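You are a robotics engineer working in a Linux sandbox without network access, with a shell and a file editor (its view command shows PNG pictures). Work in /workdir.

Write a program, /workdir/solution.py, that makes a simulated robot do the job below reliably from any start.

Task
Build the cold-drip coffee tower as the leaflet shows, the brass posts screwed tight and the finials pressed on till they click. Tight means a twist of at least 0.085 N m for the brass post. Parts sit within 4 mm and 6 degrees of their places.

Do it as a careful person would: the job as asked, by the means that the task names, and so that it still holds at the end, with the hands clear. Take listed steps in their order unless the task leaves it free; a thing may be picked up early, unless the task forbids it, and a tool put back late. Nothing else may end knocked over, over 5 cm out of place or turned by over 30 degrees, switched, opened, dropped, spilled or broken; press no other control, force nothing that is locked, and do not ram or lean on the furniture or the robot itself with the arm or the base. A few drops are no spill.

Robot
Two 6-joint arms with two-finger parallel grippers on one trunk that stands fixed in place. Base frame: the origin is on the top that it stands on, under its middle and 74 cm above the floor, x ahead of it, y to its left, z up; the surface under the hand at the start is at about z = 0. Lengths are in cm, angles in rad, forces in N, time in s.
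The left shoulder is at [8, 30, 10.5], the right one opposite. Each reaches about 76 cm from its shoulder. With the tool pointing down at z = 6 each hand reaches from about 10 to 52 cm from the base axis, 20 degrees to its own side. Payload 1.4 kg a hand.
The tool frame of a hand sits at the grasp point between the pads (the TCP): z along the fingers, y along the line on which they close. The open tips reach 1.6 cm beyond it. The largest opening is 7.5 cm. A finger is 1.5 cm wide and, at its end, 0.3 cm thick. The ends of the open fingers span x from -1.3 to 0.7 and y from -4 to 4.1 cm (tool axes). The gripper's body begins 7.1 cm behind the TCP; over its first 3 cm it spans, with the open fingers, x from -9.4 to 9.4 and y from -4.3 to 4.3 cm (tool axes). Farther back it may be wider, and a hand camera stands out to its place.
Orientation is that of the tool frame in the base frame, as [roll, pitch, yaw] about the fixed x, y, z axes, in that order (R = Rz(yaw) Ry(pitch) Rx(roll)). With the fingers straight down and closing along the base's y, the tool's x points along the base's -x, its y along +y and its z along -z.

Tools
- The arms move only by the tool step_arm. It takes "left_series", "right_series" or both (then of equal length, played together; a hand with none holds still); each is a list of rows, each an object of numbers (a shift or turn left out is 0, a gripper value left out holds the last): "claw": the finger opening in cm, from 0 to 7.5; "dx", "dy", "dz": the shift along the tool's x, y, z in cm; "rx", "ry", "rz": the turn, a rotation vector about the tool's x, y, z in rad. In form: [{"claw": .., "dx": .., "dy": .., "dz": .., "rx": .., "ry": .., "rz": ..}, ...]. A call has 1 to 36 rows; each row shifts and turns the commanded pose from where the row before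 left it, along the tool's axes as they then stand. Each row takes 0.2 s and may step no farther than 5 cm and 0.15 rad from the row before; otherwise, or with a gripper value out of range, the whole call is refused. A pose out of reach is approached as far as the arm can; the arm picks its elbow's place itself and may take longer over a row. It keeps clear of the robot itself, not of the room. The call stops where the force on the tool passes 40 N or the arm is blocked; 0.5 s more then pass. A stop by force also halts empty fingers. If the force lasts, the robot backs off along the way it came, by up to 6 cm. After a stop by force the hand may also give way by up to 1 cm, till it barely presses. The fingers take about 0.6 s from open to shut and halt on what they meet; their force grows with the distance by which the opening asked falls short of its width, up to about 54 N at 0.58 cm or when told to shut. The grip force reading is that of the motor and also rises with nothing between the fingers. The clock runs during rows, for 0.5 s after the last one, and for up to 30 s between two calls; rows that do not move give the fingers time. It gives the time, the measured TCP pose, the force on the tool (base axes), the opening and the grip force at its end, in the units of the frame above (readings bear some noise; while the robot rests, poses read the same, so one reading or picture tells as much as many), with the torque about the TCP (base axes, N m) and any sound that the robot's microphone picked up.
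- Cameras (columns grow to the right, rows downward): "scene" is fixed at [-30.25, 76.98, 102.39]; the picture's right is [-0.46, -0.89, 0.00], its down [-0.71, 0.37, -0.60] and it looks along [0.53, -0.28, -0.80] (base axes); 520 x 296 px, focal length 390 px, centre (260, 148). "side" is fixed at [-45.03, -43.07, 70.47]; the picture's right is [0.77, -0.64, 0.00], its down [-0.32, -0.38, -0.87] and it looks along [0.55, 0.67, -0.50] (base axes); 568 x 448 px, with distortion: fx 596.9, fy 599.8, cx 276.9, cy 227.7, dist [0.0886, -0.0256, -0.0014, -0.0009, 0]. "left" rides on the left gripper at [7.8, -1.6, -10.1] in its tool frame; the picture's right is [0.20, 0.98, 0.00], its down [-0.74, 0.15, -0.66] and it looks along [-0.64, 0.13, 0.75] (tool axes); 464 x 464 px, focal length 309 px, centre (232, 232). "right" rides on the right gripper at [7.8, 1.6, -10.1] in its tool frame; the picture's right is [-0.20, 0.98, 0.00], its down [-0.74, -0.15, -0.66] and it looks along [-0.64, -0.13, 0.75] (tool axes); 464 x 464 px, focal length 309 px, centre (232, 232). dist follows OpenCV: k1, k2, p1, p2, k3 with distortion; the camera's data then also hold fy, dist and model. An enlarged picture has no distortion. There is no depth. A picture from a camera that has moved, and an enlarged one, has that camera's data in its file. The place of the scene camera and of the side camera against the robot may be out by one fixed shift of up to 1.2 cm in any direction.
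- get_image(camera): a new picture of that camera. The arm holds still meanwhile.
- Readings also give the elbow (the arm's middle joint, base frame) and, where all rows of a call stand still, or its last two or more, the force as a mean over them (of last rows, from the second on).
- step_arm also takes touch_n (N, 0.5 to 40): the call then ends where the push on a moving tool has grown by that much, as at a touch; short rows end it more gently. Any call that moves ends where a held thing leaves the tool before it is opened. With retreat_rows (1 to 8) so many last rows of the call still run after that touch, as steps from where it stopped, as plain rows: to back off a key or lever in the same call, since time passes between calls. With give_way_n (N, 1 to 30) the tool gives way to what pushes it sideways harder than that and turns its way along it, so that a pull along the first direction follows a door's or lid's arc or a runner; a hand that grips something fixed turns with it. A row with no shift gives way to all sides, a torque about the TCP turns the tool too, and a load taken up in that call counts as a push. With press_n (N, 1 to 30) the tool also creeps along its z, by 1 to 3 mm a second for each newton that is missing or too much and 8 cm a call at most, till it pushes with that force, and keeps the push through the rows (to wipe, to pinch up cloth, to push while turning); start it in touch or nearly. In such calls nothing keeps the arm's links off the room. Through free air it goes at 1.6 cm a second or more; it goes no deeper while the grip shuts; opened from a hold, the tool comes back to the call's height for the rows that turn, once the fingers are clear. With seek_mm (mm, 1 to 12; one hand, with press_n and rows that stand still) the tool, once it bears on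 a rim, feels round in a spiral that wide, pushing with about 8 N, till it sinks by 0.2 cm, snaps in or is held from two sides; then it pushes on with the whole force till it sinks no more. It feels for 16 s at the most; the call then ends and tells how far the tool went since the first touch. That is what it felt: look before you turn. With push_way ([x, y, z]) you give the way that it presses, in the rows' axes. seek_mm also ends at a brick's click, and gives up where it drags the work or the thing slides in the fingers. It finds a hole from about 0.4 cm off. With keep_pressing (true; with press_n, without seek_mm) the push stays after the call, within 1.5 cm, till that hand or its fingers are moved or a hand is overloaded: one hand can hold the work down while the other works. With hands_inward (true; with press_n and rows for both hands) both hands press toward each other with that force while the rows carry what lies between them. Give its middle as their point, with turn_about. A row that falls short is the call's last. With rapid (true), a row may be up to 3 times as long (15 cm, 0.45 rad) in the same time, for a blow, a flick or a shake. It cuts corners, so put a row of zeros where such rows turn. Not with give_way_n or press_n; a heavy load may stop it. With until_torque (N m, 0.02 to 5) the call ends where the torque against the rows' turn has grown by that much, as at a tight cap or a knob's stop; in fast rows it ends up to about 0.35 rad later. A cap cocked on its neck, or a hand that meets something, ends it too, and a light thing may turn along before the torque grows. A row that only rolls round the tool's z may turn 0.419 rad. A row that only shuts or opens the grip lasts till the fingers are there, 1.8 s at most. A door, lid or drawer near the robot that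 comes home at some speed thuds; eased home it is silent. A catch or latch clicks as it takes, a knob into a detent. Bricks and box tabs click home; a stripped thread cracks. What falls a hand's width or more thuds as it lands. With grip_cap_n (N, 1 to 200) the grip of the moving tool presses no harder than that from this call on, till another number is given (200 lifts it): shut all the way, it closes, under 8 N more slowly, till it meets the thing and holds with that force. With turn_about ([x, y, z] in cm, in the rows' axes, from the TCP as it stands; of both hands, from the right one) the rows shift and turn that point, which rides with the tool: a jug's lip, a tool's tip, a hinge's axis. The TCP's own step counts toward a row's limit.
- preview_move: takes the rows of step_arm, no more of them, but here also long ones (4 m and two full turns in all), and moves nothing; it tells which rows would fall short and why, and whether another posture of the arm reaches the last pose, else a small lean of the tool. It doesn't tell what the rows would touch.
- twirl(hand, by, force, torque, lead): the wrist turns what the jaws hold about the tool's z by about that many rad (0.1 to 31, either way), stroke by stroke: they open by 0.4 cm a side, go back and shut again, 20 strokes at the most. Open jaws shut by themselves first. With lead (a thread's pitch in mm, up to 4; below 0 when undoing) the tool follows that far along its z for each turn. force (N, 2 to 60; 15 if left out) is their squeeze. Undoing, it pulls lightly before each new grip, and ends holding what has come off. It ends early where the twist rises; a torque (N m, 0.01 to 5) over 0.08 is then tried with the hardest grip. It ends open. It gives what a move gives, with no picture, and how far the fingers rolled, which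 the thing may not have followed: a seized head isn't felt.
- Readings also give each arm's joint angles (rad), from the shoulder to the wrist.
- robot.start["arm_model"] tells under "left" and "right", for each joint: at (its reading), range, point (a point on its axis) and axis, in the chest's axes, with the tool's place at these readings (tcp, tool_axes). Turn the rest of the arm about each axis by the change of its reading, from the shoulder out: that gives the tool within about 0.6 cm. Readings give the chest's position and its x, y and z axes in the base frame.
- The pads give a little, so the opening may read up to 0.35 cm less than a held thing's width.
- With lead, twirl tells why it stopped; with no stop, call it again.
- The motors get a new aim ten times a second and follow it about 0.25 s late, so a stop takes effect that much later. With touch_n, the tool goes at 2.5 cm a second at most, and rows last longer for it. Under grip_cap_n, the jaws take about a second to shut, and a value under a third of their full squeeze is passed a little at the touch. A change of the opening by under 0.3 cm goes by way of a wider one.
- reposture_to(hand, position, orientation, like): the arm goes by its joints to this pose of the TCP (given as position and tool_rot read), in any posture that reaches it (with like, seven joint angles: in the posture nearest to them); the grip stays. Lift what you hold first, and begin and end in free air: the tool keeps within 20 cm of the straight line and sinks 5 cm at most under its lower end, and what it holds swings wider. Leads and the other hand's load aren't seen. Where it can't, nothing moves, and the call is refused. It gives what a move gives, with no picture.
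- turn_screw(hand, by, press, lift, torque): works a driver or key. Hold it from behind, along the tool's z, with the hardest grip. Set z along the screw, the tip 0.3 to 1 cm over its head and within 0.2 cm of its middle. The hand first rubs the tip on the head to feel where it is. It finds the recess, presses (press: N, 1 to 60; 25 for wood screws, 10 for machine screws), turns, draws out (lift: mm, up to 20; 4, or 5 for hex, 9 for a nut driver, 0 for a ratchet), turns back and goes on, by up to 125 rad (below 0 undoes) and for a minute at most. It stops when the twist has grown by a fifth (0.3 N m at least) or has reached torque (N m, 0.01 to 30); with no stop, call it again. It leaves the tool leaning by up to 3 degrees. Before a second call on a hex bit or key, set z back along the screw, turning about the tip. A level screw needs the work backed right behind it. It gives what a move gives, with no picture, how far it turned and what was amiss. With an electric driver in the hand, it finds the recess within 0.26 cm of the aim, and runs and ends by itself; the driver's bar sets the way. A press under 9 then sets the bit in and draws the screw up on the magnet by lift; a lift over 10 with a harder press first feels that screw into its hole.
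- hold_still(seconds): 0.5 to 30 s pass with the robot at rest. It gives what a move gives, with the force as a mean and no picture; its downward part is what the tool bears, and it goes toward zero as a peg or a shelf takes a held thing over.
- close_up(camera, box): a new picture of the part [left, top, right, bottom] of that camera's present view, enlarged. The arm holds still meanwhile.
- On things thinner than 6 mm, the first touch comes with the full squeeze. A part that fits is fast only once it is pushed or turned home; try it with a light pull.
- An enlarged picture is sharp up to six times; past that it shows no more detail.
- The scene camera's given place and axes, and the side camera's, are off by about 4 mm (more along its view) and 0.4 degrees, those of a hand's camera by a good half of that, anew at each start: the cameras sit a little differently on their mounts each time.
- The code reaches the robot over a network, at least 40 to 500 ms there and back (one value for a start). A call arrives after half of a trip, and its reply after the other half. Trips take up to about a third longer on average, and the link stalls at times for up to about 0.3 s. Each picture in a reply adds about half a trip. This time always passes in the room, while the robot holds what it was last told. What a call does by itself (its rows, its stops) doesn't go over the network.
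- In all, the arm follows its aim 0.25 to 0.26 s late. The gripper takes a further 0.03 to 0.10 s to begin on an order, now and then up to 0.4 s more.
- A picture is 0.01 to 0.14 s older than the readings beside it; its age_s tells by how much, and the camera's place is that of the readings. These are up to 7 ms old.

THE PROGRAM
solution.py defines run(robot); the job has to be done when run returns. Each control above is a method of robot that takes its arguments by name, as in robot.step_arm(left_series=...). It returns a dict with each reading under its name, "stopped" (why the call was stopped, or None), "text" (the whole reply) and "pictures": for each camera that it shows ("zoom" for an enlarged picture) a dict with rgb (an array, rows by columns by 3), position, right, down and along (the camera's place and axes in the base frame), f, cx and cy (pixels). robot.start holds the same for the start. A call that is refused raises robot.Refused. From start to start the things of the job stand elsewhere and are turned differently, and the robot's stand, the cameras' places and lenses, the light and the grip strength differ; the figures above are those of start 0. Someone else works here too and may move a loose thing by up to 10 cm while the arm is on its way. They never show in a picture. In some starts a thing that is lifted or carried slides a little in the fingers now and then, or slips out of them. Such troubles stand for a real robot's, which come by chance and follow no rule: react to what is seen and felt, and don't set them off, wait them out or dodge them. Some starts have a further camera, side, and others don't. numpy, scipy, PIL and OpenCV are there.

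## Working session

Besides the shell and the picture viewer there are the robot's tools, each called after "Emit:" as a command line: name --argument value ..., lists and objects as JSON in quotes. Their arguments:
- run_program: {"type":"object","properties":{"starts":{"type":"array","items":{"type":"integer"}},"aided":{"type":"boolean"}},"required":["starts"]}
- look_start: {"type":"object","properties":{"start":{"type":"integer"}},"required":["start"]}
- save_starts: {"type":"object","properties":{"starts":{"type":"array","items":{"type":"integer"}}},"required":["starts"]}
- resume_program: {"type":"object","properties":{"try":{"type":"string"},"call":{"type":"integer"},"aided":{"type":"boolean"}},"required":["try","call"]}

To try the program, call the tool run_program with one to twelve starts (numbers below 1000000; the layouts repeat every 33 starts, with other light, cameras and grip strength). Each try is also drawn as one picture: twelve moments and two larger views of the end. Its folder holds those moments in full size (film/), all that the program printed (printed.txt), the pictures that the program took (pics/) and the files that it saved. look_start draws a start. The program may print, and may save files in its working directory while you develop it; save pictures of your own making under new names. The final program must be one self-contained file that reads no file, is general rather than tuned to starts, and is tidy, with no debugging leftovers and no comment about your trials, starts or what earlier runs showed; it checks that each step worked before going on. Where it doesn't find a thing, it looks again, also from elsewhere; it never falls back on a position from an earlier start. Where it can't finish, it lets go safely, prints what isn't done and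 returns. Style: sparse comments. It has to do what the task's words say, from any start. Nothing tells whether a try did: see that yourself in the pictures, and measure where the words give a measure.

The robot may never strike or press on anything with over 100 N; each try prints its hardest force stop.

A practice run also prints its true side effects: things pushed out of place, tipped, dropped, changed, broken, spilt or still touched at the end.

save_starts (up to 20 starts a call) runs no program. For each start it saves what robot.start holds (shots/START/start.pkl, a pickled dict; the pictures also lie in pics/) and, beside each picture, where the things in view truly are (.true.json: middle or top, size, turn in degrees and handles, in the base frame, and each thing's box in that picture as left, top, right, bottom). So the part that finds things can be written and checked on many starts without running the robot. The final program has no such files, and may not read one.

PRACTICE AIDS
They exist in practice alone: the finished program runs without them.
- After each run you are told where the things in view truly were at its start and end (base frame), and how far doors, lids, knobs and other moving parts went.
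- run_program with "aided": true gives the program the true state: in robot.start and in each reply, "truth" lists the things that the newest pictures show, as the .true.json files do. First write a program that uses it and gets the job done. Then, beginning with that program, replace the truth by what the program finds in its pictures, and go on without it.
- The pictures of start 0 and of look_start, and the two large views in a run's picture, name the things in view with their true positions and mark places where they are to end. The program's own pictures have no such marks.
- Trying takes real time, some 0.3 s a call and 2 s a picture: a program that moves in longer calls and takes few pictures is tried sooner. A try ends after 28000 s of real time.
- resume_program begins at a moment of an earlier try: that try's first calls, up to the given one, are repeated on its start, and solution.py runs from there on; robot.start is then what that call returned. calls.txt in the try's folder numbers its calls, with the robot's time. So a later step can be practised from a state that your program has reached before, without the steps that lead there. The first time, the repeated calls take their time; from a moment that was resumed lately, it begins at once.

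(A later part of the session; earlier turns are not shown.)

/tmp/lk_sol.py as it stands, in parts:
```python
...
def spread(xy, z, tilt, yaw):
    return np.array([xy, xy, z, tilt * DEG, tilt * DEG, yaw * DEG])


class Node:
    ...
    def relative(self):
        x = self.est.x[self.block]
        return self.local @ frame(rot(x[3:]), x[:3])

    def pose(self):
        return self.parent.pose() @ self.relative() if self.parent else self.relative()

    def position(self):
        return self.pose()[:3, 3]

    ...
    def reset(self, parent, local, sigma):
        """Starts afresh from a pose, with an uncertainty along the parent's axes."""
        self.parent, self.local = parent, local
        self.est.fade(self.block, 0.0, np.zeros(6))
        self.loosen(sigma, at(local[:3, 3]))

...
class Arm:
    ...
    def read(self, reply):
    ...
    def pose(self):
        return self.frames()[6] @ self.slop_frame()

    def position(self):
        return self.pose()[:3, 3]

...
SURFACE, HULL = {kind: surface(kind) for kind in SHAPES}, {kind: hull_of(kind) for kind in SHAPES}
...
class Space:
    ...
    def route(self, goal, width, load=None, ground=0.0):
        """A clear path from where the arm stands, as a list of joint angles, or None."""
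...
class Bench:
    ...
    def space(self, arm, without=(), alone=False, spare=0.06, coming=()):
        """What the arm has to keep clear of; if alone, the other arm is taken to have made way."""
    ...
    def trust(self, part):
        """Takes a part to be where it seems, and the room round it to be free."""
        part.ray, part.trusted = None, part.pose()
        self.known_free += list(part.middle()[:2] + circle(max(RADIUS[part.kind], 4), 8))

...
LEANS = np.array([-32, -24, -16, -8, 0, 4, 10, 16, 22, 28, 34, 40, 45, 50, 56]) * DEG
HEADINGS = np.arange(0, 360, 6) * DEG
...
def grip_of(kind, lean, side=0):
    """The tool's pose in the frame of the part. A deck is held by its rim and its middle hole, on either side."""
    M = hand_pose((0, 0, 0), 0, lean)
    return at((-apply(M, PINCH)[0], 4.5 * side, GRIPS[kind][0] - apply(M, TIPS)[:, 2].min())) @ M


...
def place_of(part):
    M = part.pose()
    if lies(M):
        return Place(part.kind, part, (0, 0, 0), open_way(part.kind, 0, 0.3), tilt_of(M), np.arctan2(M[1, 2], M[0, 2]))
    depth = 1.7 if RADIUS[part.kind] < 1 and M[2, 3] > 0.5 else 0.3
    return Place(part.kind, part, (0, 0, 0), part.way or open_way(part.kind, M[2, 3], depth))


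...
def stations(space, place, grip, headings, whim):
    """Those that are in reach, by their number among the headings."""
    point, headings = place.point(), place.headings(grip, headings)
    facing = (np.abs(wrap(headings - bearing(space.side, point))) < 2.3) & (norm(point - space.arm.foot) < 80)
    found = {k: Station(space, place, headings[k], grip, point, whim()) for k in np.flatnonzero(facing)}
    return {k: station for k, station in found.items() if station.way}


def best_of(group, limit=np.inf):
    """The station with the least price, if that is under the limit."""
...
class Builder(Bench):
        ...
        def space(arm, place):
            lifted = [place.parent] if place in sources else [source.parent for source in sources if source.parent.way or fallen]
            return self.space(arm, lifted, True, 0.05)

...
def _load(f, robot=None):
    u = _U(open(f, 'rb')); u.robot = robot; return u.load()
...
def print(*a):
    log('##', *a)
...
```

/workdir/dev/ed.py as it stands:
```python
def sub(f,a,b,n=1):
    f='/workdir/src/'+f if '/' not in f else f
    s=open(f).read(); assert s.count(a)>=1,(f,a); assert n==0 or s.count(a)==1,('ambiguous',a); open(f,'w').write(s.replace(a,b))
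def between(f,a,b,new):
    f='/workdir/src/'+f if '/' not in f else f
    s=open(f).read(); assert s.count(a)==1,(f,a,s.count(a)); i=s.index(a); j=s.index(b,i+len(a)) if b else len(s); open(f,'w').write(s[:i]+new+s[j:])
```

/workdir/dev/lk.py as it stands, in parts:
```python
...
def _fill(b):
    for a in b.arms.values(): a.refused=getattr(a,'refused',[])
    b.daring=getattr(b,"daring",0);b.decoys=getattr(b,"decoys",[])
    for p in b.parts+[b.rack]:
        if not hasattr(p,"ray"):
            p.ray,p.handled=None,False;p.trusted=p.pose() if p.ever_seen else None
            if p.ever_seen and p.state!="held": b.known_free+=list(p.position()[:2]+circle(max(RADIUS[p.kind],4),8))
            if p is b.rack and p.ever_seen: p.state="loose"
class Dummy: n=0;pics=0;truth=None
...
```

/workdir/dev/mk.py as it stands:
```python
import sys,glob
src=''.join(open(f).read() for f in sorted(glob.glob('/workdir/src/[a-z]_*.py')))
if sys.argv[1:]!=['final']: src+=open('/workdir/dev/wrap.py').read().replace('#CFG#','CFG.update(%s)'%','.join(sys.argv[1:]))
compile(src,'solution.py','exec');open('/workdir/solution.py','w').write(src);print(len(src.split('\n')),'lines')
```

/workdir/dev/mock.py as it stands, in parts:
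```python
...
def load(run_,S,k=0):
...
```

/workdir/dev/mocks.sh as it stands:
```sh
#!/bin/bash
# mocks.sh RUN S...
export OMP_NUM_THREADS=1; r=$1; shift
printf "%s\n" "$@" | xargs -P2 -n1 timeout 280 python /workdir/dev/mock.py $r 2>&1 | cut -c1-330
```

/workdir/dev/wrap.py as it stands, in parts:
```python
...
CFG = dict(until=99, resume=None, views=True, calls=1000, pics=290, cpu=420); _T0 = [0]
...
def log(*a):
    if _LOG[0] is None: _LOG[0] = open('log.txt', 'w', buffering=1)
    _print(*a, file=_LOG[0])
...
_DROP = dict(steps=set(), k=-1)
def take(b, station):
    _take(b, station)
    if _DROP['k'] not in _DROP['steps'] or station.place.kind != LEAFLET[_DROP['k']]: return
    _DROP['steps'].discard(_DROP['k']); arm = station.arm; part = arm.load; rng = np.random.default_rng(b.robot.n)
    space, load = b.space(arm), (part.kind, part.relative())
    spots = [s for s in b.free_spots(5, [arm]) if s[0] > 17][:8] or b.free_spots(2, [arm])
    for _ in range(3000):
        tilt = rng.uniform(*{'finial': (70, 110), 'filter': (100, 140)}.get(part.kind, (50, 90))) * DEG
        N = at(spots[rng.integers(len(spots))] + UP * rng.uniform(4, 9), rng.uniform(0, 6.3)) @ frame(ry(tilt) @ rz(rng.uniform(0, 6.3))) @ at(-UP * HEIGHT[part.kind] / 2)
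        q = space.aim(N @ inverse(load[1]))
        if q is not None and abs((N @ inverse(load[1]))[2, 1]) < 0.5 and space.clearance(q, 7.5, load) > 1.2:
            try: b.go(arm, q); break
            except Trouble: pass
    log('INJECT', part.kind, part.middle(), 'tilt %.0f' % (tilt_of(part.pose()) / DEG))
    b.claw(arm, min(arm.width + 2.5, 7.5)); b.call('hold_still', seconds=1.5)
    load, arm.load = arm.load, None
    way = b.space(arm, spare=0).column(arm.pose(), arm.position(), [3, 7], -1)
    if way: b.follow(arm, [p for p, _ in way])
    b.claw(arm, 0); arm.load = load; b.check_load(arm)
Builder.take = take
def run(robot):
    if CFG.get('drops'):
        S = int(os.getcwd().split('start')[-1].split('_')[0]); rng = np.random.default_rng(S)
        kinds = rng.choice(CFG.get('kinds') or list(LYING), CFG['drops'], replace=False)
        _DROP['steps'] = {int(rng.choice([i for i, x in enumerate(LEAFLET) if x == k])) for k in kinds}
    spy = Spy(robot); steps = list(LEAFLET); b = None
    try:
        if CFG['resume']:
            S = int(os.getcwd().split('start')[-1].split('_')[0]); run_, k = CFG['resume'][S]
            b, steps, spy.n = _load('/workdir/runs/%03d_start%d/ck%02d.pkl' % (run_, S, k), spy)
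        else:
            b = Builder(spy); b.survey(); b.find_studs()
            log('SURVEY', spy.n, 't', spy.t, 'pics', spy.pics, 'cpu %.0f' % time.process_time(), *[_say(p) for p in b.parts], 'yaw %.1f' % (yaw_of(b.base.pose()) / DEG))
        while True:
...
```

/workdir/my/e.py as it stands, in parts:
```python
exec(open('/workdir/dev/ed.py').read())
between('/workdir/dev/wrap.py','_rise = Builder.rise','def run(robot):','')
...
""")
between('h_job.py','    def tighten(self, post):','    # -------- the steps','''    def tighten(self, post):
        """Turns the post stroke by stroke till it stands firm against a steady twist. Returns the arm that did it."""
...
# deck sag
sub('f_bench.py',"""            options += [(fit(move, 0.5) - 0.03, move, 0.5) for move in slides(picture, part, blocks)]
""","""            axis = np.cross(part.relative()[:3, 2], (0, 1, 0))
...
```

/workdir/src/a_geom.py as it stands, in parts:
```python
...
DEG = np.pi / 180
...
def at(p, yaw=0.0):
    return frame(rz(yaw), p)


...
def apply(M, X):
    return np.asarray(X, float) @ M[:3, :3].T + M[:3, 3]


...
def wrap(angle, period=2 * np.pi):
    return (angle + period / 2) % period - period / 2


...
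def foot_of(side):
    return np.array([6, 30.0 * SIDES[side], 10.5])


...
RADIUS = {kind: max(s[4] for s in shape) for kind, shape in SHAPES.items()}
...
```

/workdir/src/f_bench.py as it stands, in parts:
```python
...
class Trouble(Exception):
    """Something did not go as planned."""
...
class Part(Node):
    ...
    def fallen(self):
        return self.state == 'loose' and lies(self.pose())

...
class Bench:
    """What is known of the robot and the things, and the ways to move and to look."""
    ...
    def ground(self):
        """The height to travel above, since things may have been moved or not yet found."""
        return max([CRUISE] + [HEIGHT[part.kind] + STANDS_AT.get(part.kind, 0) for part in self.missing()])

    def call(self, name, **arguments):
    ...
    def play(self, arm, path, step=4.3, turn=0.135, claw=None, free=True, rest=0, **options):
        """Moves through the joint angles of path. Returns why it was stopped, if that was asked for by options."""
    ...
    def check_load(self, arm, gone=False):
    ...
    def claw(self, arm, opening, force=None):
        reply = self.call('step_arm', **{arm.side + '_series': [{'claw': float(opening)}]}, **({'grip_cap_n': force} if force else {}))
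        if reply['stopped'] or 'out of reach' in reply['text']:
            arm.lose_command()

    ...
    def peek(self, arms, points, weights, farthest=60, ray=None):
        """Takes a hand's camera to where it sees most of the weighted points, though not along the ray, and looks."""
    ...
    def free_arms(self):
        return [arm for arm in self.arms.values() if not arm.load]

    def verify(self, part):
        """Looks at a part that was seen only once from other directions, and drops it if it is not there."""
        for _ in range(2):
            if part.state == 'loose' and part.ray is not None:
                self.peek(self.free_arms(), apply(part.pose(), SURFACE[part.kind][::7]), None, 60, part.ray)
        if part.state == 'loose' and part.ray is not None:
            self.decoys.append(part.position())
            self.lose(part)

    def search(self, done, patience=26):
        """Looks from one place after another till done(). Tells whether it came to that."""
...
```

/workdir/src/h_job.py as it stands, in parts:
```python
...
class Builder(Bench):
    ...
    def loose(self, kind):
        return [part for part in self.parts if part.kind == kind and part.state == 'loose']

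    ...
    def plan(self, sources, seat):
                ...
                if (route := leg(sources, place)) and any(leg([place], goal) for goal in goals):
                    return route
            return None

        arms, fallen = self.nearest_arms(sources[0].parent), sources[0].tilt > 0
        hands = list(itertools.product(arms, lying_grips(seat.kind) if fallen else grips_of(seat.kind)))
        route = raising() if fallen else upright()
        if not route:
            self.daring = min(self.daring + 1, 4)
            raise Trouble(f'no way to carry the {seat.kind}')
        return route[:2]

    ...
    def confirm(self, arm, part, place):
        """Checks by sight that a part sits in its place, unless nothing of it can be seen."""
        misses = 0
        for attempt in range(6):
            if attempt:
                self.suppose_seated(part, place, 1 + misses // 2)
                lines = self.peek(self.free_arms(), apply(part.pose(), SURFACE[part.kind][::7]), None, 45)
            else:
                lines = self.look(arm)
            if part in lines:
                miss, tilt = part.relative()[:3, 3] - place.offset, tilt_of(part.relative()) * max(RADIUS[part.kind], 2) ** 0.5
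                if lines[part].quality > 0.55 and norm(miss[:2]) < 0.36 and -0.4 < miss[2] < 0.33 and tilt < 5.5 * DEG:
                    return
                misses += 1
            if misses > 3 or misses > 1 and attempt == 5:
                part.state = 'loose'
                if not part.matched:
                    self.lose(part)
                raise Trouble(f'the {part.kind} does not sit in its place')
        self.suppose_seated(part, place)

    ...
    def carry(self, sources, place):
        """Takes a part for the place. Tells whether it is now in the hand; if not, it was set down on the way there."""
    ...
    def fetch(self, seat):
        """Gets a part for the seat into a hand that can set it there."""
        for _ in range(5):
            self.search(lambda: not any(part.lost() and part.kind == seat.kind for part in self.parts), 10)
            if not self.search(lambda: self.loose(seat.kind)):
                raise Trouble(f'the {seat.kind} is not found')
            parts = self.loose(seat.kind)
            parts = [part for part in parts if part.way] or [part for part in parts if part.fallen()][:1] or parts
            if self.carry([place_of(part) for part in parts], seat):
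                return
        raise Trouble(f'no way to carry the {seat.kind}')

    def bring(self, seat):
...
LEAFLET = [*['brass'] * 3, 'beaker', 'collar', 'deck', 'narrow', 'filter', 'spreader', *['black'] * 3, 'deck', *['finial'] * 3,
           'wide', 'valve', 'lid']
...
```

```bash
cd /workdir; export OMP_NUM_THREADS=1; cat > /tmp/near.py <<'E'
exec(open('dev/lk.py').read())
b,steps,_=_load('data/033/110/ck04.pkl',Dummy());_fill(b);b.daring=4
for p in b.parts:
    if p.state=='loose' and p.kind not in ('collar',): p.state='missing';p.trusted=None
part=[p for p in b.parts if p.kind=='collar'][0]
for kind in ('finial','collar'):
  part.kind=kind
  for ang in (-60,-30,0,30,60,90):
    out=[]
    for r in (5,6,7,8,9,10):
        if r<3.5+RADIUS[kind]-.3: continue
        p=foot_of('right')*[1,1,0]+r*np.array([np.cos(ang*DEG),np.sin(ang*DEG),0]);part.reset(None,at(p),spread(.1,.03,.3,0));b.trust(part)
        place=place_of(part);res=''
        for arm in b.arms.values():
            sp=b.space(arm,[part],True,0.05);ok=[]
            for lean in np.r_[-44,-38,LEANS/DEG,62,70]:
                s=best_of(stations(sp,place,grip_of(kind,lean*DEG),HEADINGS,float).values())
                if s: ok.append(int(round(lean)))
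            if ok: res+='%s[%d..%d]'%(arm.side[0],min(ok),max(ok))
        out.append('%d:%s'%(r,res))
    print(kind,ang,*out,flush=True)
E
timeout 500 python /tmp/near.py
```

```text
finial -60 5: 6: 7: 8: 9: 10:r[-38..-8]
finial -30 5: 6: 7: 8: 9: 10:r[-38..10]
finial 0 5: 6: 7: 8: 9:r[-32..-8] 10:r[-38..10]
finial 30 5: 6: 7: 8:r[-16..-16] 9:r[-38..0] 10:r[-38..10]
finial 60 5: 6: 7: 8:r[-38..-32] 9:l[50..50]r[-38..0] 10:l[50..50]r[-38..10]
finial 90 5: 6: 7: 8: 9:l[50..50]r[-38..-32] 10:l[45..50]r[-38..-8]
collar -60 6: 7: 8: 9: 10:r[-44..-8]
collar -30 6: 7: 8: 9: 10:r[-44..-38]
collar 0 6: 7: 8: 9: 10:r[-44..10]
collar 30 6: 7: 8: 9:r[0..4] 10:r[-44..16]
collar 60 6: 7: 8: 9:r[-16..16] 10:r[-44..16]
collar 90 6: 7: 8: 9:r[-44..-16] 10:l[45..50]r[-44..0]
```

```bash
cd /workdir; export OMP_NUM_THREADS=1; python - <<'E'
exec(open('/workdir/dev/ed.py').read())
sub('h_job.py','''            self.daring = min(self.daring + 1, 4)
''','''            self.daring = min(self.daring + 1, 4)
            self.view(sources[0].parent, 45)
''')
between('h_job.py','''            if not self.search(lambda: self.loose(seat.kind)):''','''            if self.carry([place_of(part) for part in parts], seat):''','''            if not self.search(lambda: self.loose(seat.kind)):
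                self.setbacks += 4
                raise Trouble(f'the {seat.kind} is not found')
            parts = self.loose(seat.kind)
            groups = [[part] for part in parts if part.fallen()] + [[part for part in parts if not part.fallen()]]
            groups = [group for group in groups if group]
            parts = [part for part in parts if part.way] or groups[self.setbacks // 4 % len(groups)]
''')
sub('h_job.py',"lines = self.peek(self.free_arms(), apply(part.pose(), SURFACE[part.kind][::7]), None, 45)","lines = self.view(part, 45)")
sub('f_bench.py',"self.peek(self.free_arms(), apply(part.pose(), SURFACE[part.kind][::7]), None, 60, part.ray)","self.view(part, 60, part.ray)")
sub('f_bench.py','''    def verify(self, part):''','''    def view(self, part, farthest, ray=None):
        return self.peek(self.free_arms(), apply(part.pose(), SURFACE[part.kind][::7]), None, farthest, ray)

    def verify(self, part):''')
sub('/workdir/dev/wrap.py','''    if _DROP['k'] not in _DROP['steps'] or station''','''    if CFG.get('real') or _DROP['k'] not in _DROP['steps'] or station''')
sub('/workdir/dev/wrap.py','''Builder.take = take
''','''Builder.take = take
_go = Bench.go
def go(b, arm, goal, opening=None):
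    if not (CFG.get('real') and arm.load and _DROP['k'] in _DROP['steps'] and arm.load.kind == LEAFLET[_DROP['k']]): return _go(b, arm, goal, opening)
    _DROP['steps'].discard(_DROP['k']); rng = np.random.default_rng(b.robot.n + _DROP['S'])
    u = [0, rng.uniform(0.1, 0.9), 1][rng.choice(3, p=CFG['real'])]
    path = b.space(arm).route(goal, arm.width, (arm.load.kind, arm.load.relative()), b.ground())
    if u and path:
        k = u * (len(path) - 1); b.play(arm, path[1:int(k) + 1] + [path[int(k)] + (k % 1) * (path[int(np.ceil(k))] - path[int(k)])])
    log('INJECT', arm.load.kind, arm.load.position(), 'u %.2f' % u)
    b.claw(arm, min(arm.width + 0.8, 7.5)); b.call('hold_still', seconds=1.5)
    b.check_load(arm, True)
Bench.go = go
''')
sub('/workdir/dev/wrap.py',"rng = np.random.default_rng(S)\n","rng = np.random.default_rng(S); _DROP['S'] = S\n")
E
python dev/mk.py until=3 drops=1 "kinds=['brass']" "real=(0.6,0.25,0.15)" calls=700 pics=300 cpu=600; (timeout 280 dev/mocks.sh 033 108 111)
```

```text
2596 lines
108 left [] calls 673 t 927.3 cpu 52 takes 19 []
111 left [] calls 691 t 951.1 cpu 55 takes 20 []
```

Emit:
run_program --starts '[113,138,200,201,202,203,204,205,206,207,209,210]'

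```text
start 113: the program ran to its end; ended at 549 s after 211 calls; force stops 0; side effects: none; picture: runs/034_start113/film.png
truly, at the start (base frame, cm): tall glass beaker middle [42.3, -1.9, 3.7], turned 118.0 degrees; beaker collar middle [13.6, -9.6, 0.9], turned -100.0 degrees; narrow coffee glass middle [11.4, 6.4, 3.3], turned 170.0 degrees; stemmed steel filter middle [51.1, -13.6, 1.9], turned 55.0 degrees; steel drip spreader middle [33.7, -18.2, 0.9], turned 115.0 degrees; wide water glass middle [51.9, 5.6, 3.6], turned 35.0 degrees; wooden water lid middle [32.3, -1.6, 0.9], turned -33.0 degrees; brass drip valve middle [20.4, 51.3, 5.8], turned -75.0 degrees; round deck middle [41.2, 38.8, 1.9], turned -96.0 degrees; round deck middle [43.0, 55.7, 1.9], turned -96.0 degrees; black post middle [22.2, 33.6, 6.3], turned -75.0 degrees; black post middle [20.8, 38.9, 6.3], turned -75.0 degrees; black post middle [19.4, 44.3, 6.3], turned -75.0 degrees; brass post middle [27.6, 35.1, 6.7], turned -75.0 degrees; brass finial middle [48.0, 15.5, 1.1], turned 44.0 degrees; brass post middle [26.2, 40.4, 6.7], turned -75.0 degrees
truly, at the end (base frame, cm): tall glass beaker middle [42.3, -1.9, 3.7], turned 118.0 degrees; beaker collar middle [13.6, -9.6, 0.9], turned -100.0 degrees; narrow coffee glass middle [11.4, 6.4, 3.3], turned 170.0 degrees; stemmed steel filter middle [51.1, -13.6, 1.9], turned 55.0 degrees; steel drip spreader middle [33.7, -18.2, 0.9], turned 115.0 degrees; wide water glass middle [51.9, 5.6, 3.6], turned 35.0 degrees; wooden water lid middle [32.3, -1.6, 0.9], turned -33.0 degrees; round deck middle [41.2, 38.8, 1.9], turned -96.0 degrees; round deck middle [43.0, 55.7, 1.9], turned -96.0 degrees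; black post middle [22.2, 33.6, 6.3], turned -75.0 degrees; black post middle [20.8, 38.9, 6.3], turned -75.0 degrees; black post middle [19.4, 44.3, 6.3], turned -75.0 degrees; brass post middle [45.8, 10.8, 0.9], turned -11.0 degrees; brass finial middle [48.7, 15.2, 1.1], turned 55.0 degrees; brass post middle [42.0, 17.0, 8.3], turned -131.0 degrees; brass finial middle [19.1, 25.1, 1.1], turned 81.0 degrees
Stopped: no way to carry the brass
steps 2 calls 211 pics 60 cpu 153

start 138: the program ran to its end; ended at 546 s after 189 calls; force stops 0; side effects: none; picture: runs/034_start138/film.png
truly, at the start (base frame, cm): tall glass beaker middle [33.3, 17.9, 3.7], turned -138.0 degrees; beaker collar middle [14.3, 50.8, 0.9], turned 3.0 degrees; narrow coffee glass middle [54.5, 38.1, 3.3], turned 77.0 degrees; stemmed steel filter middle [15.5, 37.8, 1.9], turned -165.0 degrees; steel drip spreader middle [50.3, 27.4, 0.9], turned 29.0 degrees; wide water glass middle [18.9, 6.7, 3.6], turned -24.0 degrees; wooden water lid middle [30.5, 6.5, 0.9], turned 154.0 degrees; brass drip valve middle [26.2, 71.5, 5.8], turned -89.0 degrees; round deck middle [42.3, 54.5, 1.9], turned -89.0 degrees; round deck middle [41.9, 71.5, 1.9], turned -89.0 degrees; black post middle [23.7, 54.0, 6.3], turned -89.0 degrees; black post middle [23.6, 59.5, 6.3], turned -89.0 degrees; black post middle [23.5, 65.0, 6.3], turned -89.0 degrees; brass post middle [29.3, 54.1, 6.7], turned -89.0 degrees; brass finial middle [13.0, 43.7, 1.1], turned -156.0 degrees; brass post middle [29.2, 59.6, 6.7], turned -89.0 degrees
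truly, at the end (base frame, cm): tall glass beaker middle [33.3, 17.9, 3.7], turned -138.0 degrees; beaker collar middle [14.3, 50.8, 0.9], turned 3.0 degrees; narrow coffee glass middle [54.5, 38.1, 3.3], turned 77.0 degrees; stemmed steel filter middle [15.5, 37.8, 1.9], turned -165.0 degrees; steel drip spreader middle [50.3, 27.4, 0.9], turned 29.0 degrees; wide water glass middle [18.9, 6.7, 3.6], turned -24.0 degrees; wooden water lid middle [30.5, 6.5, 0.9], turned 154.0 degrees; brass drip valve middle [26.2, 71.5, 5.8], turned -89.0 degrees; round deck middle [42.3, 54.5, 1.9], turned -89.0 degrees; round deck middle [41.9, 71.5, 1.9], turned -89.0 degrees; black post middle [21.5, 53.4, 6.2], turned -87.0 degrees; black post middle [23.6, 59.5, 6.3], turned -89.0 degrees; black post middle [23.5, 65.0, 6.3], turned -89.0 degrees; brass post middle [42.0, 37.0, 8.3], turned -102.0 degrees; brass finial middle [13.0, 43.7, 1.1], turned -156.0 degrees; brass post middle [26.0, 53.5, 1.6], turned -29.0 degrees
Stopped: no way to carry the brass
steps 2 calls 189 pics 50 cpu 96

start 200: the program ran to its end; ended at 726 s after 278 calls; force stops 0; side effects: none; picture: runs/034_start200/film.png
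truly, at the start (base frame, cm): tall glass beaker middle [37.2, -18.2, 3.7], turned -142.0 degrees; beaker collar middle [15.4, -5.8, 0.9], turned 48.0 degrees; narrow coffee glass middle [49.2, 4.5, 3.3], turned -88.0 degrees; stemmed steel filter middle [29.6, -4.6, 1.9], turned -157.0 degrees; steel drip spreader middle [15.9, -17.6, 0.9], turned -69.0 degrees; wide water glass middle [11.9, 10.7, 3.6], turned 12.0 degrees; wooden water lid middle [49.8, -16.3, 0.9], turned -142.0 degrees; brass drip valve middle [25.5, 49.9, 5.8], turned -91.0 degrees; round deck middle [40.1, 39.5, 1.9], turned -93.0 degrees; round deck middle [41.1, 56.5, 1.9], turned -93.0 degrees; black post middle [22.4, 32.5, 6.3], turned -91.0 degrees; black post middle [22.5, 38.0, 6.3], turned -91.0 degrees; black post middle [22.6, 43.5, 6.3], turned -91.0 degrees; brass post middle [28.0, 32.4, 6.7], turned -91.0 degrees; brass finial middle [21.7, 26.1, 1.1], turned -1.0 degrees; brass post middle [28.1, 37.9, 6.7], turned -91.0 degrees
truly, at the end (base frame, cm): tall glass beaker middle [37.2, -18.2, 3.7], turned -142.0 degrees; beaker collar middle [15.4, -5.8, 0.9], turned 48.0 degrees; narrow coffee glass middle [49.2, 4.5, 3.3], turned -88.0 degrees; stemmed steel filter middle [29.6, -4.6, 1.9], turned -157.0 degrees; steel drip spreader middle [15.9, -17.6, 0.9], turned -69.0 degrees; wide water glass middle [11.9, 10.7, 3.6], turned 12.0 degrees; wooden water lid middle [49.8, -16.3, 0.9], turned -142.0 degrees; brass drip valve middle [25.5, 49.9, 5.8], turned -91.0 degrees; round deck middle [40.1, 39.5, 1.9], turned -93.0 degrees; round deck middle [41.1, 56.5, 1.9], turned -93.0 degrees; black post middle [22.4, 32.5, 6.3], turned -91.0 degrees; black post middle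 [22.5, 38.0, 6.3], turned -91.0 degrees; black post middle [22.6, 43.5, 6.3], turned -91.0 degrees; brass post middle [42.0, 17.0, 8.3], turned -167.0 degrees; brass finial middle [21.7, 26.1, 1.1], turned -1.0 degrees; brass post middle [51.8, -5.1, 0.9], turned 3.0 degrees
Stopped: no way to carry the brass
steps 2 calls 278 pics 80 cpu 148

start 201: the program ran to its end; ended at 661 s after 270 calls; force stops 0; side effects: none; picture: runs/034_start201/film.png
truly, at the start (base frame, cm): tall glass beaker middle [53.6, -12.3, 3.7], turned -70.0 degrees; narrow coffee glass middle [9.6, -48.2, 3.3], turned 134.0 degrees; stemmed steel filter middle [54.4, -37.8, 1.9], turned 161.0 degrees; steel drip spreader middle [28.4, -35.0, 0.9], turned 175.0 degrees; wide water glass middle [52.1, -23.0, 3.6], turned 141.0 degrees; wooden water lid middle [22.9, -47.7, 0.9], turned 89.0 degrees; brass drip valve middle [26.9, 20.3, 5.8], turned -97.0 degrees; round deck middle [43.4, 7.2, 1.9], turned -92.0 degrees; round deck middle [44.0, 24.2, 1.9], turned -92.0 degrees; black post middle [22.1, 3.3, 6.3], turned -97.0 degrees; black post middle [22.7, 8.7, 6.3], turned -97.0 degrees; black post middle [23.3, 14.2, 6.3], turned -97.0 degrees; brass post middle [27.6, 2.6, 6.7], turned -97.0 degrees; brass post middle [28.3, 8.1, 6.7], turned -97.0 degrees; brass finial middle [11.1, -2.5, 1.1], turned -143.0 degrees; brass post middle [28.9, 13.5, 6.7], turned -97.0 degrees
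truly, at the end (base frame, cm): tall glass beaker middle [53.6, -12.3, 3.7], turned -70.0 degrees; beaker collar middle [19.0, -22.8, 0.9], turned 169.0 degrees; narrow coffee glass middle [9.6, -48.2, 3.3], turned 134.0 degrees; stemmed steel filter middle [54.4, -37.8, 1.9], turned 161.0 degrees; steel drip spreader middle [28.4, -35.0, 0.9], turned 175.0 degrees; wide water glass middle [52.1, -23.0, 3.6], turned 141.0 degrees; wooden water lid middle [22.9, -47.7, 0.9], turned 89.0 degrees; brass drip valve middle [26.9, 20.3, 5.8], turned -97.0 degrees; round deck middle [43.4, 7.2, 1.9], turned -92.0 degrees; round deck middle [44.0, 24.2, 1.9], turned -92.0 degrees; black post middle [22.1, 3.3, 6.3], turned -97.0 degrees; black post middle [22.7, 8.7, 6.3], turned -97.0 degrees; black post middle [23.3, 14.2, 6.3], turned -97.0 degrees; brass post middle [42.1, -13.2, 8.3], turned 174.0 degrees; brass finial middle [18.9, -15.1, 1.1], turned 30.0 degrees; brass post middle [33.7, -17.9, 8.3], turned -131.0 degrees
steps 3 calls 270 pics 55 cpu 51

start 202: the program ran to its end; ended at 724 s after 261 calls; force stops 0; side effects: none; picture: runs/034_start202/film.png
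truly, at the start (base frame, cm): tall glass beaker middle [7.8, -11.4, 3.7], turned 8.0 degrees; beaker collar middle [13.1, 1.7, 0.9], turned 120.0 degrees; narrow coffee glass middle [51.4, -9.1, 3.3], turned 139.0 degrees; stemmed steel filter middle [37.1, -15.7, 1.9], turned 81.0 degrees; steel drip spreader middle [19.1, -41.8, 0.9], turned 136.0 degrees; wide water glass middle [47.7, -31.7, 3.6], turned -148.0 degrees; wooden water lid middle [45.0, -22.1, 0.9], turned 173.0 degrees; brass drip valve middle [21.8, 27.7, 5.8], turned -97.0 degrees; round deck middle [38.7, 17.6, 1.9], turned -107.0 degrees; round deck middle [43.6, 33.9, 1.9], turned -107.0 degrees; black post middle [17.0, 10.6, 6.3], turned -97.0 degrees; black post middle [17.7, 16.0, 6.3], turned -97.0 degrees; black post middle [18.3, 21.5, 6.3], turned -97.0 degrees; brass post middle [22.6, 9.9, 6.7], turned -97.0 degrees; brass finial middle [18.1, 35.6, 1.1], turned 161.0 degrees; brass post middle [23.2, 15.4, 6.7], turned -97.0 degrees
truly, at the end (base frame, cm): tall glass beaker middle [7.8, -11.4, 3.7], turned 8.0 degrees; beaker collar middle [13.1, 1.7, 0.9], turned 120.0 degrees; narrow coffee glass middle [51.4, -9.1, 3.3], turned 139.0 degrees; stemmed steel filter middle [37.1, -15.7, 1.9], turned 81.0 degrees; steel drip spreader middle [19.1, -41.8, 0.9], turned 136.0 degrees; wide water glass middle [47.7, -31.7, 3.6], turned -148.0 degrees; wooden water lid middle [45.0, -22.1, 0.9], turned 173.0 degrees; brass drip valve middle [21.8, 27.6, 5.8], turned -97.0 degrees; round deck middle [38.7, 17.6, 1.9], turned -107.0 degrees; round deck middle [43.6, 33.9, 1.9], turned -107.0 degrees; black post middle [17.0, 10.6, 6.3], turned -97.0 degrees; black post middle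 [17.7, 16.0, 6.3], turned -97.0 degrees; black post middle [18.3, 21.5, 6.3], turned -97.0 degrees; brass post middle [42.0, -2.9, 8.3], turned -125.0 degrees; brass finial middle [18.1, 35.6, 1.1], turned 161.0 degrees; brass post middle [33.7, 1.8, 8.3], turned -83.0 degrees
steps 3 calls 261 pics 65 cpu 57

start 203: the program ran to its end; ended at 636 s after 252 calls; force stops 0; side effects: none; picture: runs/034_start203/film.png
truly, at the start (base frame, cm): tall glass beaker middle [52.4, -19.1, 3.7], turned -32.0 degrees; beaker collar middle [22.6, -50.3, 0.9], turned -51.0 degrees; narrow coffee glass middle [50.3, -10.0, 3.3], turned 0.0 degrees; stemmed steel filter middle [46.9, -37.0, 1.9], turned 52.0 degrees; steel drip spreader middle [50.3, -47.7, 0.9], turned -117.0 degrees; wide water glass middle [35.8, -41.5, 3.6], turned 33.0 degrees; wooden water lid middle [15.6, -39.7, 0.9], turned -26.0 degrees; brass drip valve middle [28.8, 20.3, 5.8], turned -88.0 degrees; round deck middle [44.0, 5.8, 1.9], turned -88.0 degrees; round deck middle [43.4, 22.8, 1.9], turned -88.0 degrees; black post middle [26.6, 2.7, 6.3], turned -88.0 degrees; black post middle [26.4, 8.2, 6.3], turned -88.0 degrees; black post middle [26.2, 13.7, 6.3], turned -88.0 degrees; brass post middle [32.2, 2.9, 6.7], turned -88.0 degrees; brass finial middle [13.3, 4.1, 1.1], turned -114.0 degrees; brass post middle [32.0, 8.4, 6.7], turned -88.0 degrees
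truly, at the end (base frame, cm): tall glass beaker middle [52.4, -19.1, 3.7], turned -32.0 degrees; beaker collar middle [22.6, -50.3, 0.9], turned -51.0 degrees; narrow coffee glass middle [50.3, -10.0, 3.3], turned 0.0 degrees; stemmed steel filter middle [46.9, -37.0, 1.9], turned 52.0 degrees; steel drip spreader middle [50.3, -47.7, 0.9], turned -117.0 degrees; wide water glass middle [35.8, -41.5, 3.6], turned 33.0 degrees; wooden water lid middle [15.6, -39.7, 0.9], turned -26.0 degrees; brass drip valve middle [28.8, 20.3, 5.8], turned -88.0 degrees; round deck middle [44.0, 5.8, 1.9], turned -88.0 degrees; round deck middle [43.4, 22.8, 1.9], turned -88.0 degrees; black post middle [26.6, 2.7, 6.3], turned -88.0 degrees; black post middle [26.4, 8.2, 6.3], turned -88.0 degrees; black post middle [26.2, 13.7, 6.3], turned -88.0 degrees; brass post middle [42.0, -13.0, 8.3], turned -175.0 degrees; brass finial middle [13.3, 4.1, 1.1], turned -114.0 degrees; brass post middle [33.8, -17.8, 8.3], turned -108.0 degrees
steps 3 calls 252 pics 55 cpu 50

start 204: the program ran to its end; ended at 480 s after 178 calls; force stops 0; side effects: none; picture: runs/034_start204/film.png
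truly, at the start (base frame, cm): tall glass beaker middle [33.3, 17.9, 3.7], turned -138.0 degrees; beaker collar middle [14.3, 50.8, 0.9], turned 3.0 degrees; narrow coffee glass middle [54.5, 38.1, 3.3], turned 77.0 degrees; stemmed steel filter middle [15.5, 37.8, 1.9], turned -165.0 degrees; steel drip spreader middle [50.3, 27.4, 0.9], turned 29.0 degrees; wide water glass middle [18.9, 6.7, 3.6], turned -24.0 degrees; wooden water lid middle [30.5, 6.5, 0.9], turned 154.0 degrees; brass drip valve middle [26.2, 71.5, 5.8], turned -89.0 degrees; round deck middle [42.3, 54.5, 1.9], turned -89.0 degrees; round deck middle [41.9, 71.5, 1.9], turned -89.0 degrees; black post middle [23.7, 54.0, 6.3], turned -89.0 degrees; black post middle [23.6, 59.5, 6.3], turned -89.0 degrees; black post middle [23.5, 65.0, 6.3], turned -89.0 degrees; brass post middle [29.3, 54.1, 6.7], turned -89.0 degrees; brass finial middle [13.0, 43.7, 1.1], turned -156.0 degrees; brass post middle [29.2, 59.6, 6.7], turned -89.0 degrees
truly, at the end (base frame, cm): tall glass beaker middle [33.3, 17.9, 3.7], turned -138.0 degrees; beaker collar middle [14.3, 50.8, 0.9], turned 3.0 degrees; narrow coffee glass middle [54.5, 38.1, 3.3], turned 77.0 degrees; stemmed steel filter middle [15.5, 37.8, 1.9], turned -165.0 degrees; steel drip spreader middle [50.3, 27.4, 0.9], turned 29.0 degrees; wide water glass middle [18.9, 6.7, 3.6], turned -24.0 degrees; wooden water lid middle [30.5, 6.5, 0.9], turned 154.0 degrees; brass drip valve middle [26.2, 71.5, 5.8], turned -89.0 degrees; round deck middle [42.3, 54.5, 1.9], turned -89.0 degrees; round deck middle [41.9, 71.5, 1.9], turned -89.0 degrees; black post middle [23.6, 54.0, 6.3], turned -90.0 degrees; black post middle [23.6, 59.5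, 6.3], turned -89.0 degrees; black post middle [23.5, 65.0, 6.3], turned -89.0 degrees; brass post middle [42.0, 37.0, 8.3], turned -101.0 degrees; brass finial middle [13.0, 43.7, 1.1], turned -156.0 degrees; brass post middle [33.7, 41.7, 8.3], turned -138.0 degrees
Stopped: no way to carry the brass
steps 2 calls 178 pics 45 cpu 84

start 205: the program ran to its end; ended at 538 s after 224 calls; force stops 0; side effects: none; picture: runs/034_start205/film.png
truly, at the start (base frame, cm): tall glass beaker middle [39.4, 14.0, 3.7], turned 77.0 degrees; beaker collar middle [46.9, 22.5, 0.9], turned -89.0 degrees; narrow coffee glass middle [28.4, 12.2, 3.3], turned 41.0 degrees; stemmed steel filter middle [18.2, 13.2, 1.9], turned 82.0 degrees; steel drip spreader middle [56.7, 18.9, 0.9], turned -63.0 degrees; wide water glass middle [20.0, 27.2, 3.6], turned 38.0 degrees; wooden water lid middle [32.7, -3.4, 0.9], turned 166.0 degrees; brass drip valve middle [28.7, 74.4, 5.8], turned -90.0 degrees; round deck middle [44.5, 55.5, 1.9], turned -89.0 degrees; round deck middle [44.2, 72.5, 1.9], turned -89.0 degrees; black post middle [26.0, 56.9, 6.3], turned -90.0 degrees; black post middle [26.0, 62.4, 6.3], turned -90.0 degrees; black post middle [26.0, 67.9, 6.3], turned -90.0 degrees; brass post middle [31.6, 56.9, 6.7], turned -90.0 degrees; brass finial middle [11.0, 40.1, 1.1], turned -26.0 degrees; brass post middle [31.6, 62.4, 6.7], turned -90.0 degrees
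truly, at the end (base frame, cm): tall glass beaker middle [39.4, 14.0, 3.7], turned 77.0 degrees; beaker collar middle [46.9, 22.5, 0.9], turned -89.0 degrees; narrow coffee glass middle [28.4, 12.2, 3.3], turned 41.0 degrees; stemmed steel filter middle [18.2, 13.2, 1.9], turned 82.0 degrees; steel drip spreader middle [56.7, 18.9, 0.9], turned -63.0 degrees; wide water glass middle [20.0, 27.2, 3.6], turned 38.0 degrees; wooden water lid middle [32.7, -3.4, 0.9], turned 166.0 degrees; brass drip valve middle [28.7, 74.4, 5.8], turned -90.0 degrees; round deck middle [44.5, 55.5, 1.9], turned -89.0 degrees; round deck middle [44.2, 72.5, 1.9], turned -89.0 degrees; black post middle [26.0, 56.9, 6.3], turned -90.0 degrees; black post middle [26.0, 62.4, 6.3], turned -90.0 degrees; black post middle [26.0, 67.9, 6.3], turned -90.0 degrees; brass post middle [41.9, 36.9, 8.3], turned -102.0 degrees; brass finial middle [11.0, 40.1, 1.1], turned -26.0 degrees; brass post middle [33.7, 41.8, 8.3], turned -116.0 degrees
steps 3 calls 224 pics 44 cpu 42

start 206: the program ran to its end; ended at 541 s after 240 calls; force stops 0; side effects: none; picture: runs/034_start206/film.png
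truly, at the start (base frame, cm): tall glass beaker middle [52.0, 24.1, 3.7], turned -104.0 degrees; beaker collar middle [22.9, 28.1, 0.9], turned 100.0 degrees; narrow coffee glass middle [38.1, -15.0, 3.3], turned -60.0 degrees; stemmed steel filter middle [12.5, 21.8, 1.9], turned 176.0 degrees; steel drip spreader middle [18.7, -12.6, 0.9], turned -151.0 degrees; wide water glass middle [11.7, 8.4, 3.6], turned 168.0 degrees; wooden water lid middle [49.5, 3.8, 0.9], turned 120.0 degrees; brass drip valve middle [26.2, 63.1, 5.8], turned -93.0 degrees; round deck middle [40.8, 46.4, 1.9], turned -97.0 degrees; round deck middle [42.8, 63.3, 1.9], turned -97.0 degrees; black post middle [22.6, 45.8, 6.3], turned -93.0 degrees; black post middle [22.8, 51.3, 6.3], turned -93.0 degrees; black post middle [23.1, 56.8, 6.3], turned -93.0 degrees; brass post middle [28.2, 45.5, 6.7], turned -93.0 degrees; brass finial middle [10.7, 45.0, 1.1], turned 49.0 degrees; brass post middle [28.4, 51.0, 6.7], turned -93.0 degrees
truly, at the end (base frame, cm): tall glass beaker middle [52.0, 24.1, 3.7], turned -104.0 degrees; beaker collar middle [22.9, 28.1, 0.9], turned 100.0 degrees; narrow coffee glass middle [38.1, -15.0, 3.3], turned -60.0 degrees; stemmed steel filter middle [12.5, 21.8, 1.9], turned 176.0 degrees; steel drip spreader middle [18.7, -12.6, 0.9], turned -151.0 degrees; wide water glass middle [11.7, 8.4, 3.6], turned 168.0 degrees; wooden water lid middle [49.5, 3.8, 0.9], turned 120.0 degrees; brass drip valve middle [26.2, 63.1, 5.8], turned -93.0 degrees; round deck middle [40.8, 46.4, 1.9], turned -97.0 degrees; round deck middle [42.8, 63.3, 1.9], turned -97.0 degrees; black post middle [22.6, 45.8, 6.3], turned -93.0 degrees; black post middle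 [22.8, 51.3, 6.3], turned -93.0 degrees; black post middle [23.1, 56.8, 6.3], turned -93.0 degrees; brass post middle [42.0, 27.0, 8.3], turned -120.0 degrees; brass finial middle [10.7, 45.0, 1.1], turned 49.0 degrees; brass post middle [33.7, 22.2, 8.3], turned 171.0 degrees
steps 3 calls 240 pics 54 cpu 45

start 207: the program ran to its end; ended at 779 s after 354 calls; force stops 0; side effects: none; picture: runs/034_start207/film.png
truly, at the start (base frame, cm): tall glass beaker middle [21.8, 10.2, 3.7], turned 11.0 degrees; beaker collar middle [20.3, 31.2, 0.9], turned -24.0 degrees; narrow coffee glass middle [57.0, 9.5, 3.3], turned -36.0 degrees; stemmed steel filter middle [19.8, -10.7, 1.9], turned -83.0 degrees; steel drip spreader middle [10.7, -0.8, 0.9], turned -83.0 degrees; wide water glass middle [47.8, 12.5, 3.6], turned 108.0 degrees; wooden water lid middle [34.2, -12.9, 0.9], turned -31.0 degrees; brass drip valve middle [28.1, 63.0, 5.8], turned -107.0 degrees; round deck middle [44.1, 45.4, 1.9], turned -90.0 degrees; round deck middle [44.1, 62.4, 1.9], turned -90.0 degrees; black post middle [20.4, 47.0, 6.3], turned -107.0 degrees; black post middle [22.0, 52.3, 6.3], turned -107.0 degrees; black post middle [23.6, 57.5, 6.3], turned -107.0 degrees; brass post middle [25.8, 45.4, 6.7], turned -107.0 degrees; brass finial middle [47.9, 34.6, 1.1], turned 125.0 degrees; brass post middle [27.4, 50.7, 6.7], turned -107.0 degrees
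truly, at the end (base frame, cm): tall glass beaker middle [21.8, 10.2, 3.7], turned 11.0 degrees; beaker collar middle [20.3, 31.2, 0.9], turned -24.0 degrees; narrow coffee glass middle [57.0, 9.5, 3.3], turned -36.0 degrees; stemmed steel filter middle [19.8, -10.7, 1.9], turned -83.0 degrees; steel drip spreader middle [10.7, -0.8, 0.9], turned -83.0 degrees; wide water glass middle [47.8, 12.5, 3.6], turned 108.0 degrees; wooden water lid middle [34.2, -12.9, 0.9], turned -31.0 degrees; brass drip valve middle [28.1, 63.0, 5.8], turned -107.0 degrees; round deck middle [44.1, 45.4, 1.9], turned -90.0 degrees; round deck middle [44.1, 62.4, 1.9], turned -90.0 degrees; black post middle [20.4, 47.0, 6.3], turned -107.0 degrees; black post middle [22.0, 52.3, 6.3], turned -107.0 degrees; black post middle [23.6, 57.5, 6.3], turned -107.0 degrees; brass post middle [33.7, 31.7, 8.3], turned -20.0 degrees; brass finial middle [47.9, 34.6, 1.1], turned 125.0 degrees; brass post middle [33.7, 22.2, 8.3], turned 169.0 degrees
steps 3 calls 354 pics 81 cpu 91

start 209: the program ran to its end; ended at 490 s after 190 calls; force stops 0; side effects: none; picture: runs/034_start209/film.png
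truly, at the start (base frame, cm): tall glass beaker middle [51.8, -18.8, 3.7], turned -167.0 degrees; beaker collar middle [19.3, -30.4, 0.9], turned -146.0 degrees; narrow coffee glass middle [59.3, -32.7, 3.3], turned 110.0 degrees; stemmed steel filter middle [47.7, -34.7, 1.9], turned 3.0 degrees; steel drip spreader middle [18.7, -52.3, 0.9], turned 94.0 degrees; wide water glass middle [15.5, -9.6, 3.6], turned 142.0 degrees; wooden water lid middle [39.5, -32.3, 0.9], turned 153.0 degrees; brass drip valve middle [29.5, 19.0, 5.8], turned -97.0 degrees; round deck middle [43.7, 6.0, 1.9], turned -90.0 degrees; round deck middle [43.7, 23.0, 1.9], turned -90.0 degrees; black post middle [24.4, 2.0, 6.3], turned -97.0 degrees; black post middle [25.1, 7.4, 6.3], turned -97.0 degrees; black post middle [25.8, 12.9, 6.3], turned -97.0 degrees; brass post middle [30.0, 1.3, 6.7], turned -97.0 degrees; brass finial middle [26.7, -39.9, 1.1], turned 39.0 degrees; brass post middle [30.7, 6.7, 6.7], turned -97.0 degrees
truly, at the end (base frame, cm): tall glass beaker middle [51.8, -18.8, 3.7], turned -167.0 degrees; beaker collar middle [19.3, -30.4, 0.9], turned -146.0 degrees; narrow coffee glass middle [59.3, -32.7, 3.3], turned 110.0 degrees; stemmed steel filter middle [47.7, -34.7, 1.9], turned 3.0 degrees; steel drip spreader middle [18.7, -52.3, 0.9], turned 94.0 degrees; wide water glass middle [15.5, -9.6, 3.6], turned 142.0 degrees; wooden water lid middle [39.5, -32.3, 0.9], turned 153.0 degrees; brass drip valve middle [29.4, 19.0, 5.8], turned -97.0 degrees; round deck middle [43.7, 6.0, 1.9], turned -90.0 degrees; round deck middle [43.7, 23.0, 1.9], turned -90.0 degrees; black post middle [24.4, 2.0, 6.3], turned -98.0 degrees; black post middle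 [25.1, 7.4, 6.3], turned -97.0 degrees; black post middle [25.8, 12.9, 6.3], turned -97.0 degrees; brass post middle [42.0, -13.0, 8.3], turned -132.0 degrees; brass finial middle [26.7, -39.9, 1.1], turned 39.0 degrees; brass post middle [33.7, -8.3, 8.3], turned -121.0 degrees
Stopped: no way to carry the brass
steps 2 calls 190 pics 53 cpu 96

start 210: the program ran to its end; ended at 588 s after 252 calls; force stops 0; side effects: none; picture: runs/034_start210/film.png
truly, at the start (base frame, cm): tall glass beaker middle [38.7, -11.2, 3.7], turned -19.0 degrees; beaker collar middle [19.4, 19.0, 0.9], turned 116.0 degrees; narrow coffee glass middle [58.3, -3.3, 3.3], turned 40.0 degrees; stemmed steel filter middle [13.7, 10.1, 1.9], turned -44.0 degrees; steel drip spreader middle [27.1, -8.2, 0.9], turned 171.0 degrees; wide water glass middle [52.4, 8.4, 3.6], turned -33.0 degrees; wooden water lid middle [18.6, -20.6, 0.9], turned 41.0 degrees; brass drip valve middle [28.9, 50.1, 5.8], turned -93.0 degrees; round deck middle [43.1, 34.6, 1.9], turned -89.0 degrees; round deck middle [42.8, 51.6, 1.9], turned -89.0 degrees; black post middle [25.3, 32.7, 6.3], turned -93.0 degrees; black post middle [25.6, 38.2, 6.3], turned -93.0 degrees; black post middle [25.8, 43.7, 6.3], turned -93.0 degrees; brass post middle [30.9, 32.5, 6.7], turned -93.0 degrees; brass finial middle [11.1, 49.3, 1.1], turned -43.0 degrees; brass post middle [31.2, 38.0, 6.7], turned -93.0 degrees
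truly, at the end (base frame, cm): tall glass beaker middle [38.7, -11.2, 3.7], turned -19.0 degrees; beaker collar middle [19.4, 19.0, 0.9], turned 116.0 degrees; narrow coffee glass middle [58.3, -3.3, 3.3], turned 40.0 degrees; stemmed steel filter middle [13.7, 10.1, 1.9], turned -44.0 degrees; steel drip spreader middle [27.1, -8.2, 0.9], turned 171.0 degrees; wide water glass middle [52.4, 8.4, 3.6], turned -33.0 degrees; wooden water lid middle [18.6, -20.6, 0.9], turned 41.0 degrees; brass drip valve middle [28.9, 50.1, 5.8], turned -93.0 degrees; round deck middle [43.1, 34.6, 1.9], turned -89.0 degrees; round deck middle [42.8, 51.6, 1.9], turned -89.0 degrees; black post middle [25.3, 32.7, 6.3], turned -93.0 degrees; black post middle [25.6, 38.2, 6.3], turned -93.0 degrees; black post middle [25.8, 43.7, 6.3], turned -93.0 degrees; brass post middle [33.5, 21.5, 8.3], turned 0.0 degrees; brass finial middle [11.1, 49.3, 1.1], turned -43.0 degrees; brass post middle [41.9, 17.0, 8.3], turned -106.0 degrees
steps 3 calls 252 pics 50 cpu 45
```

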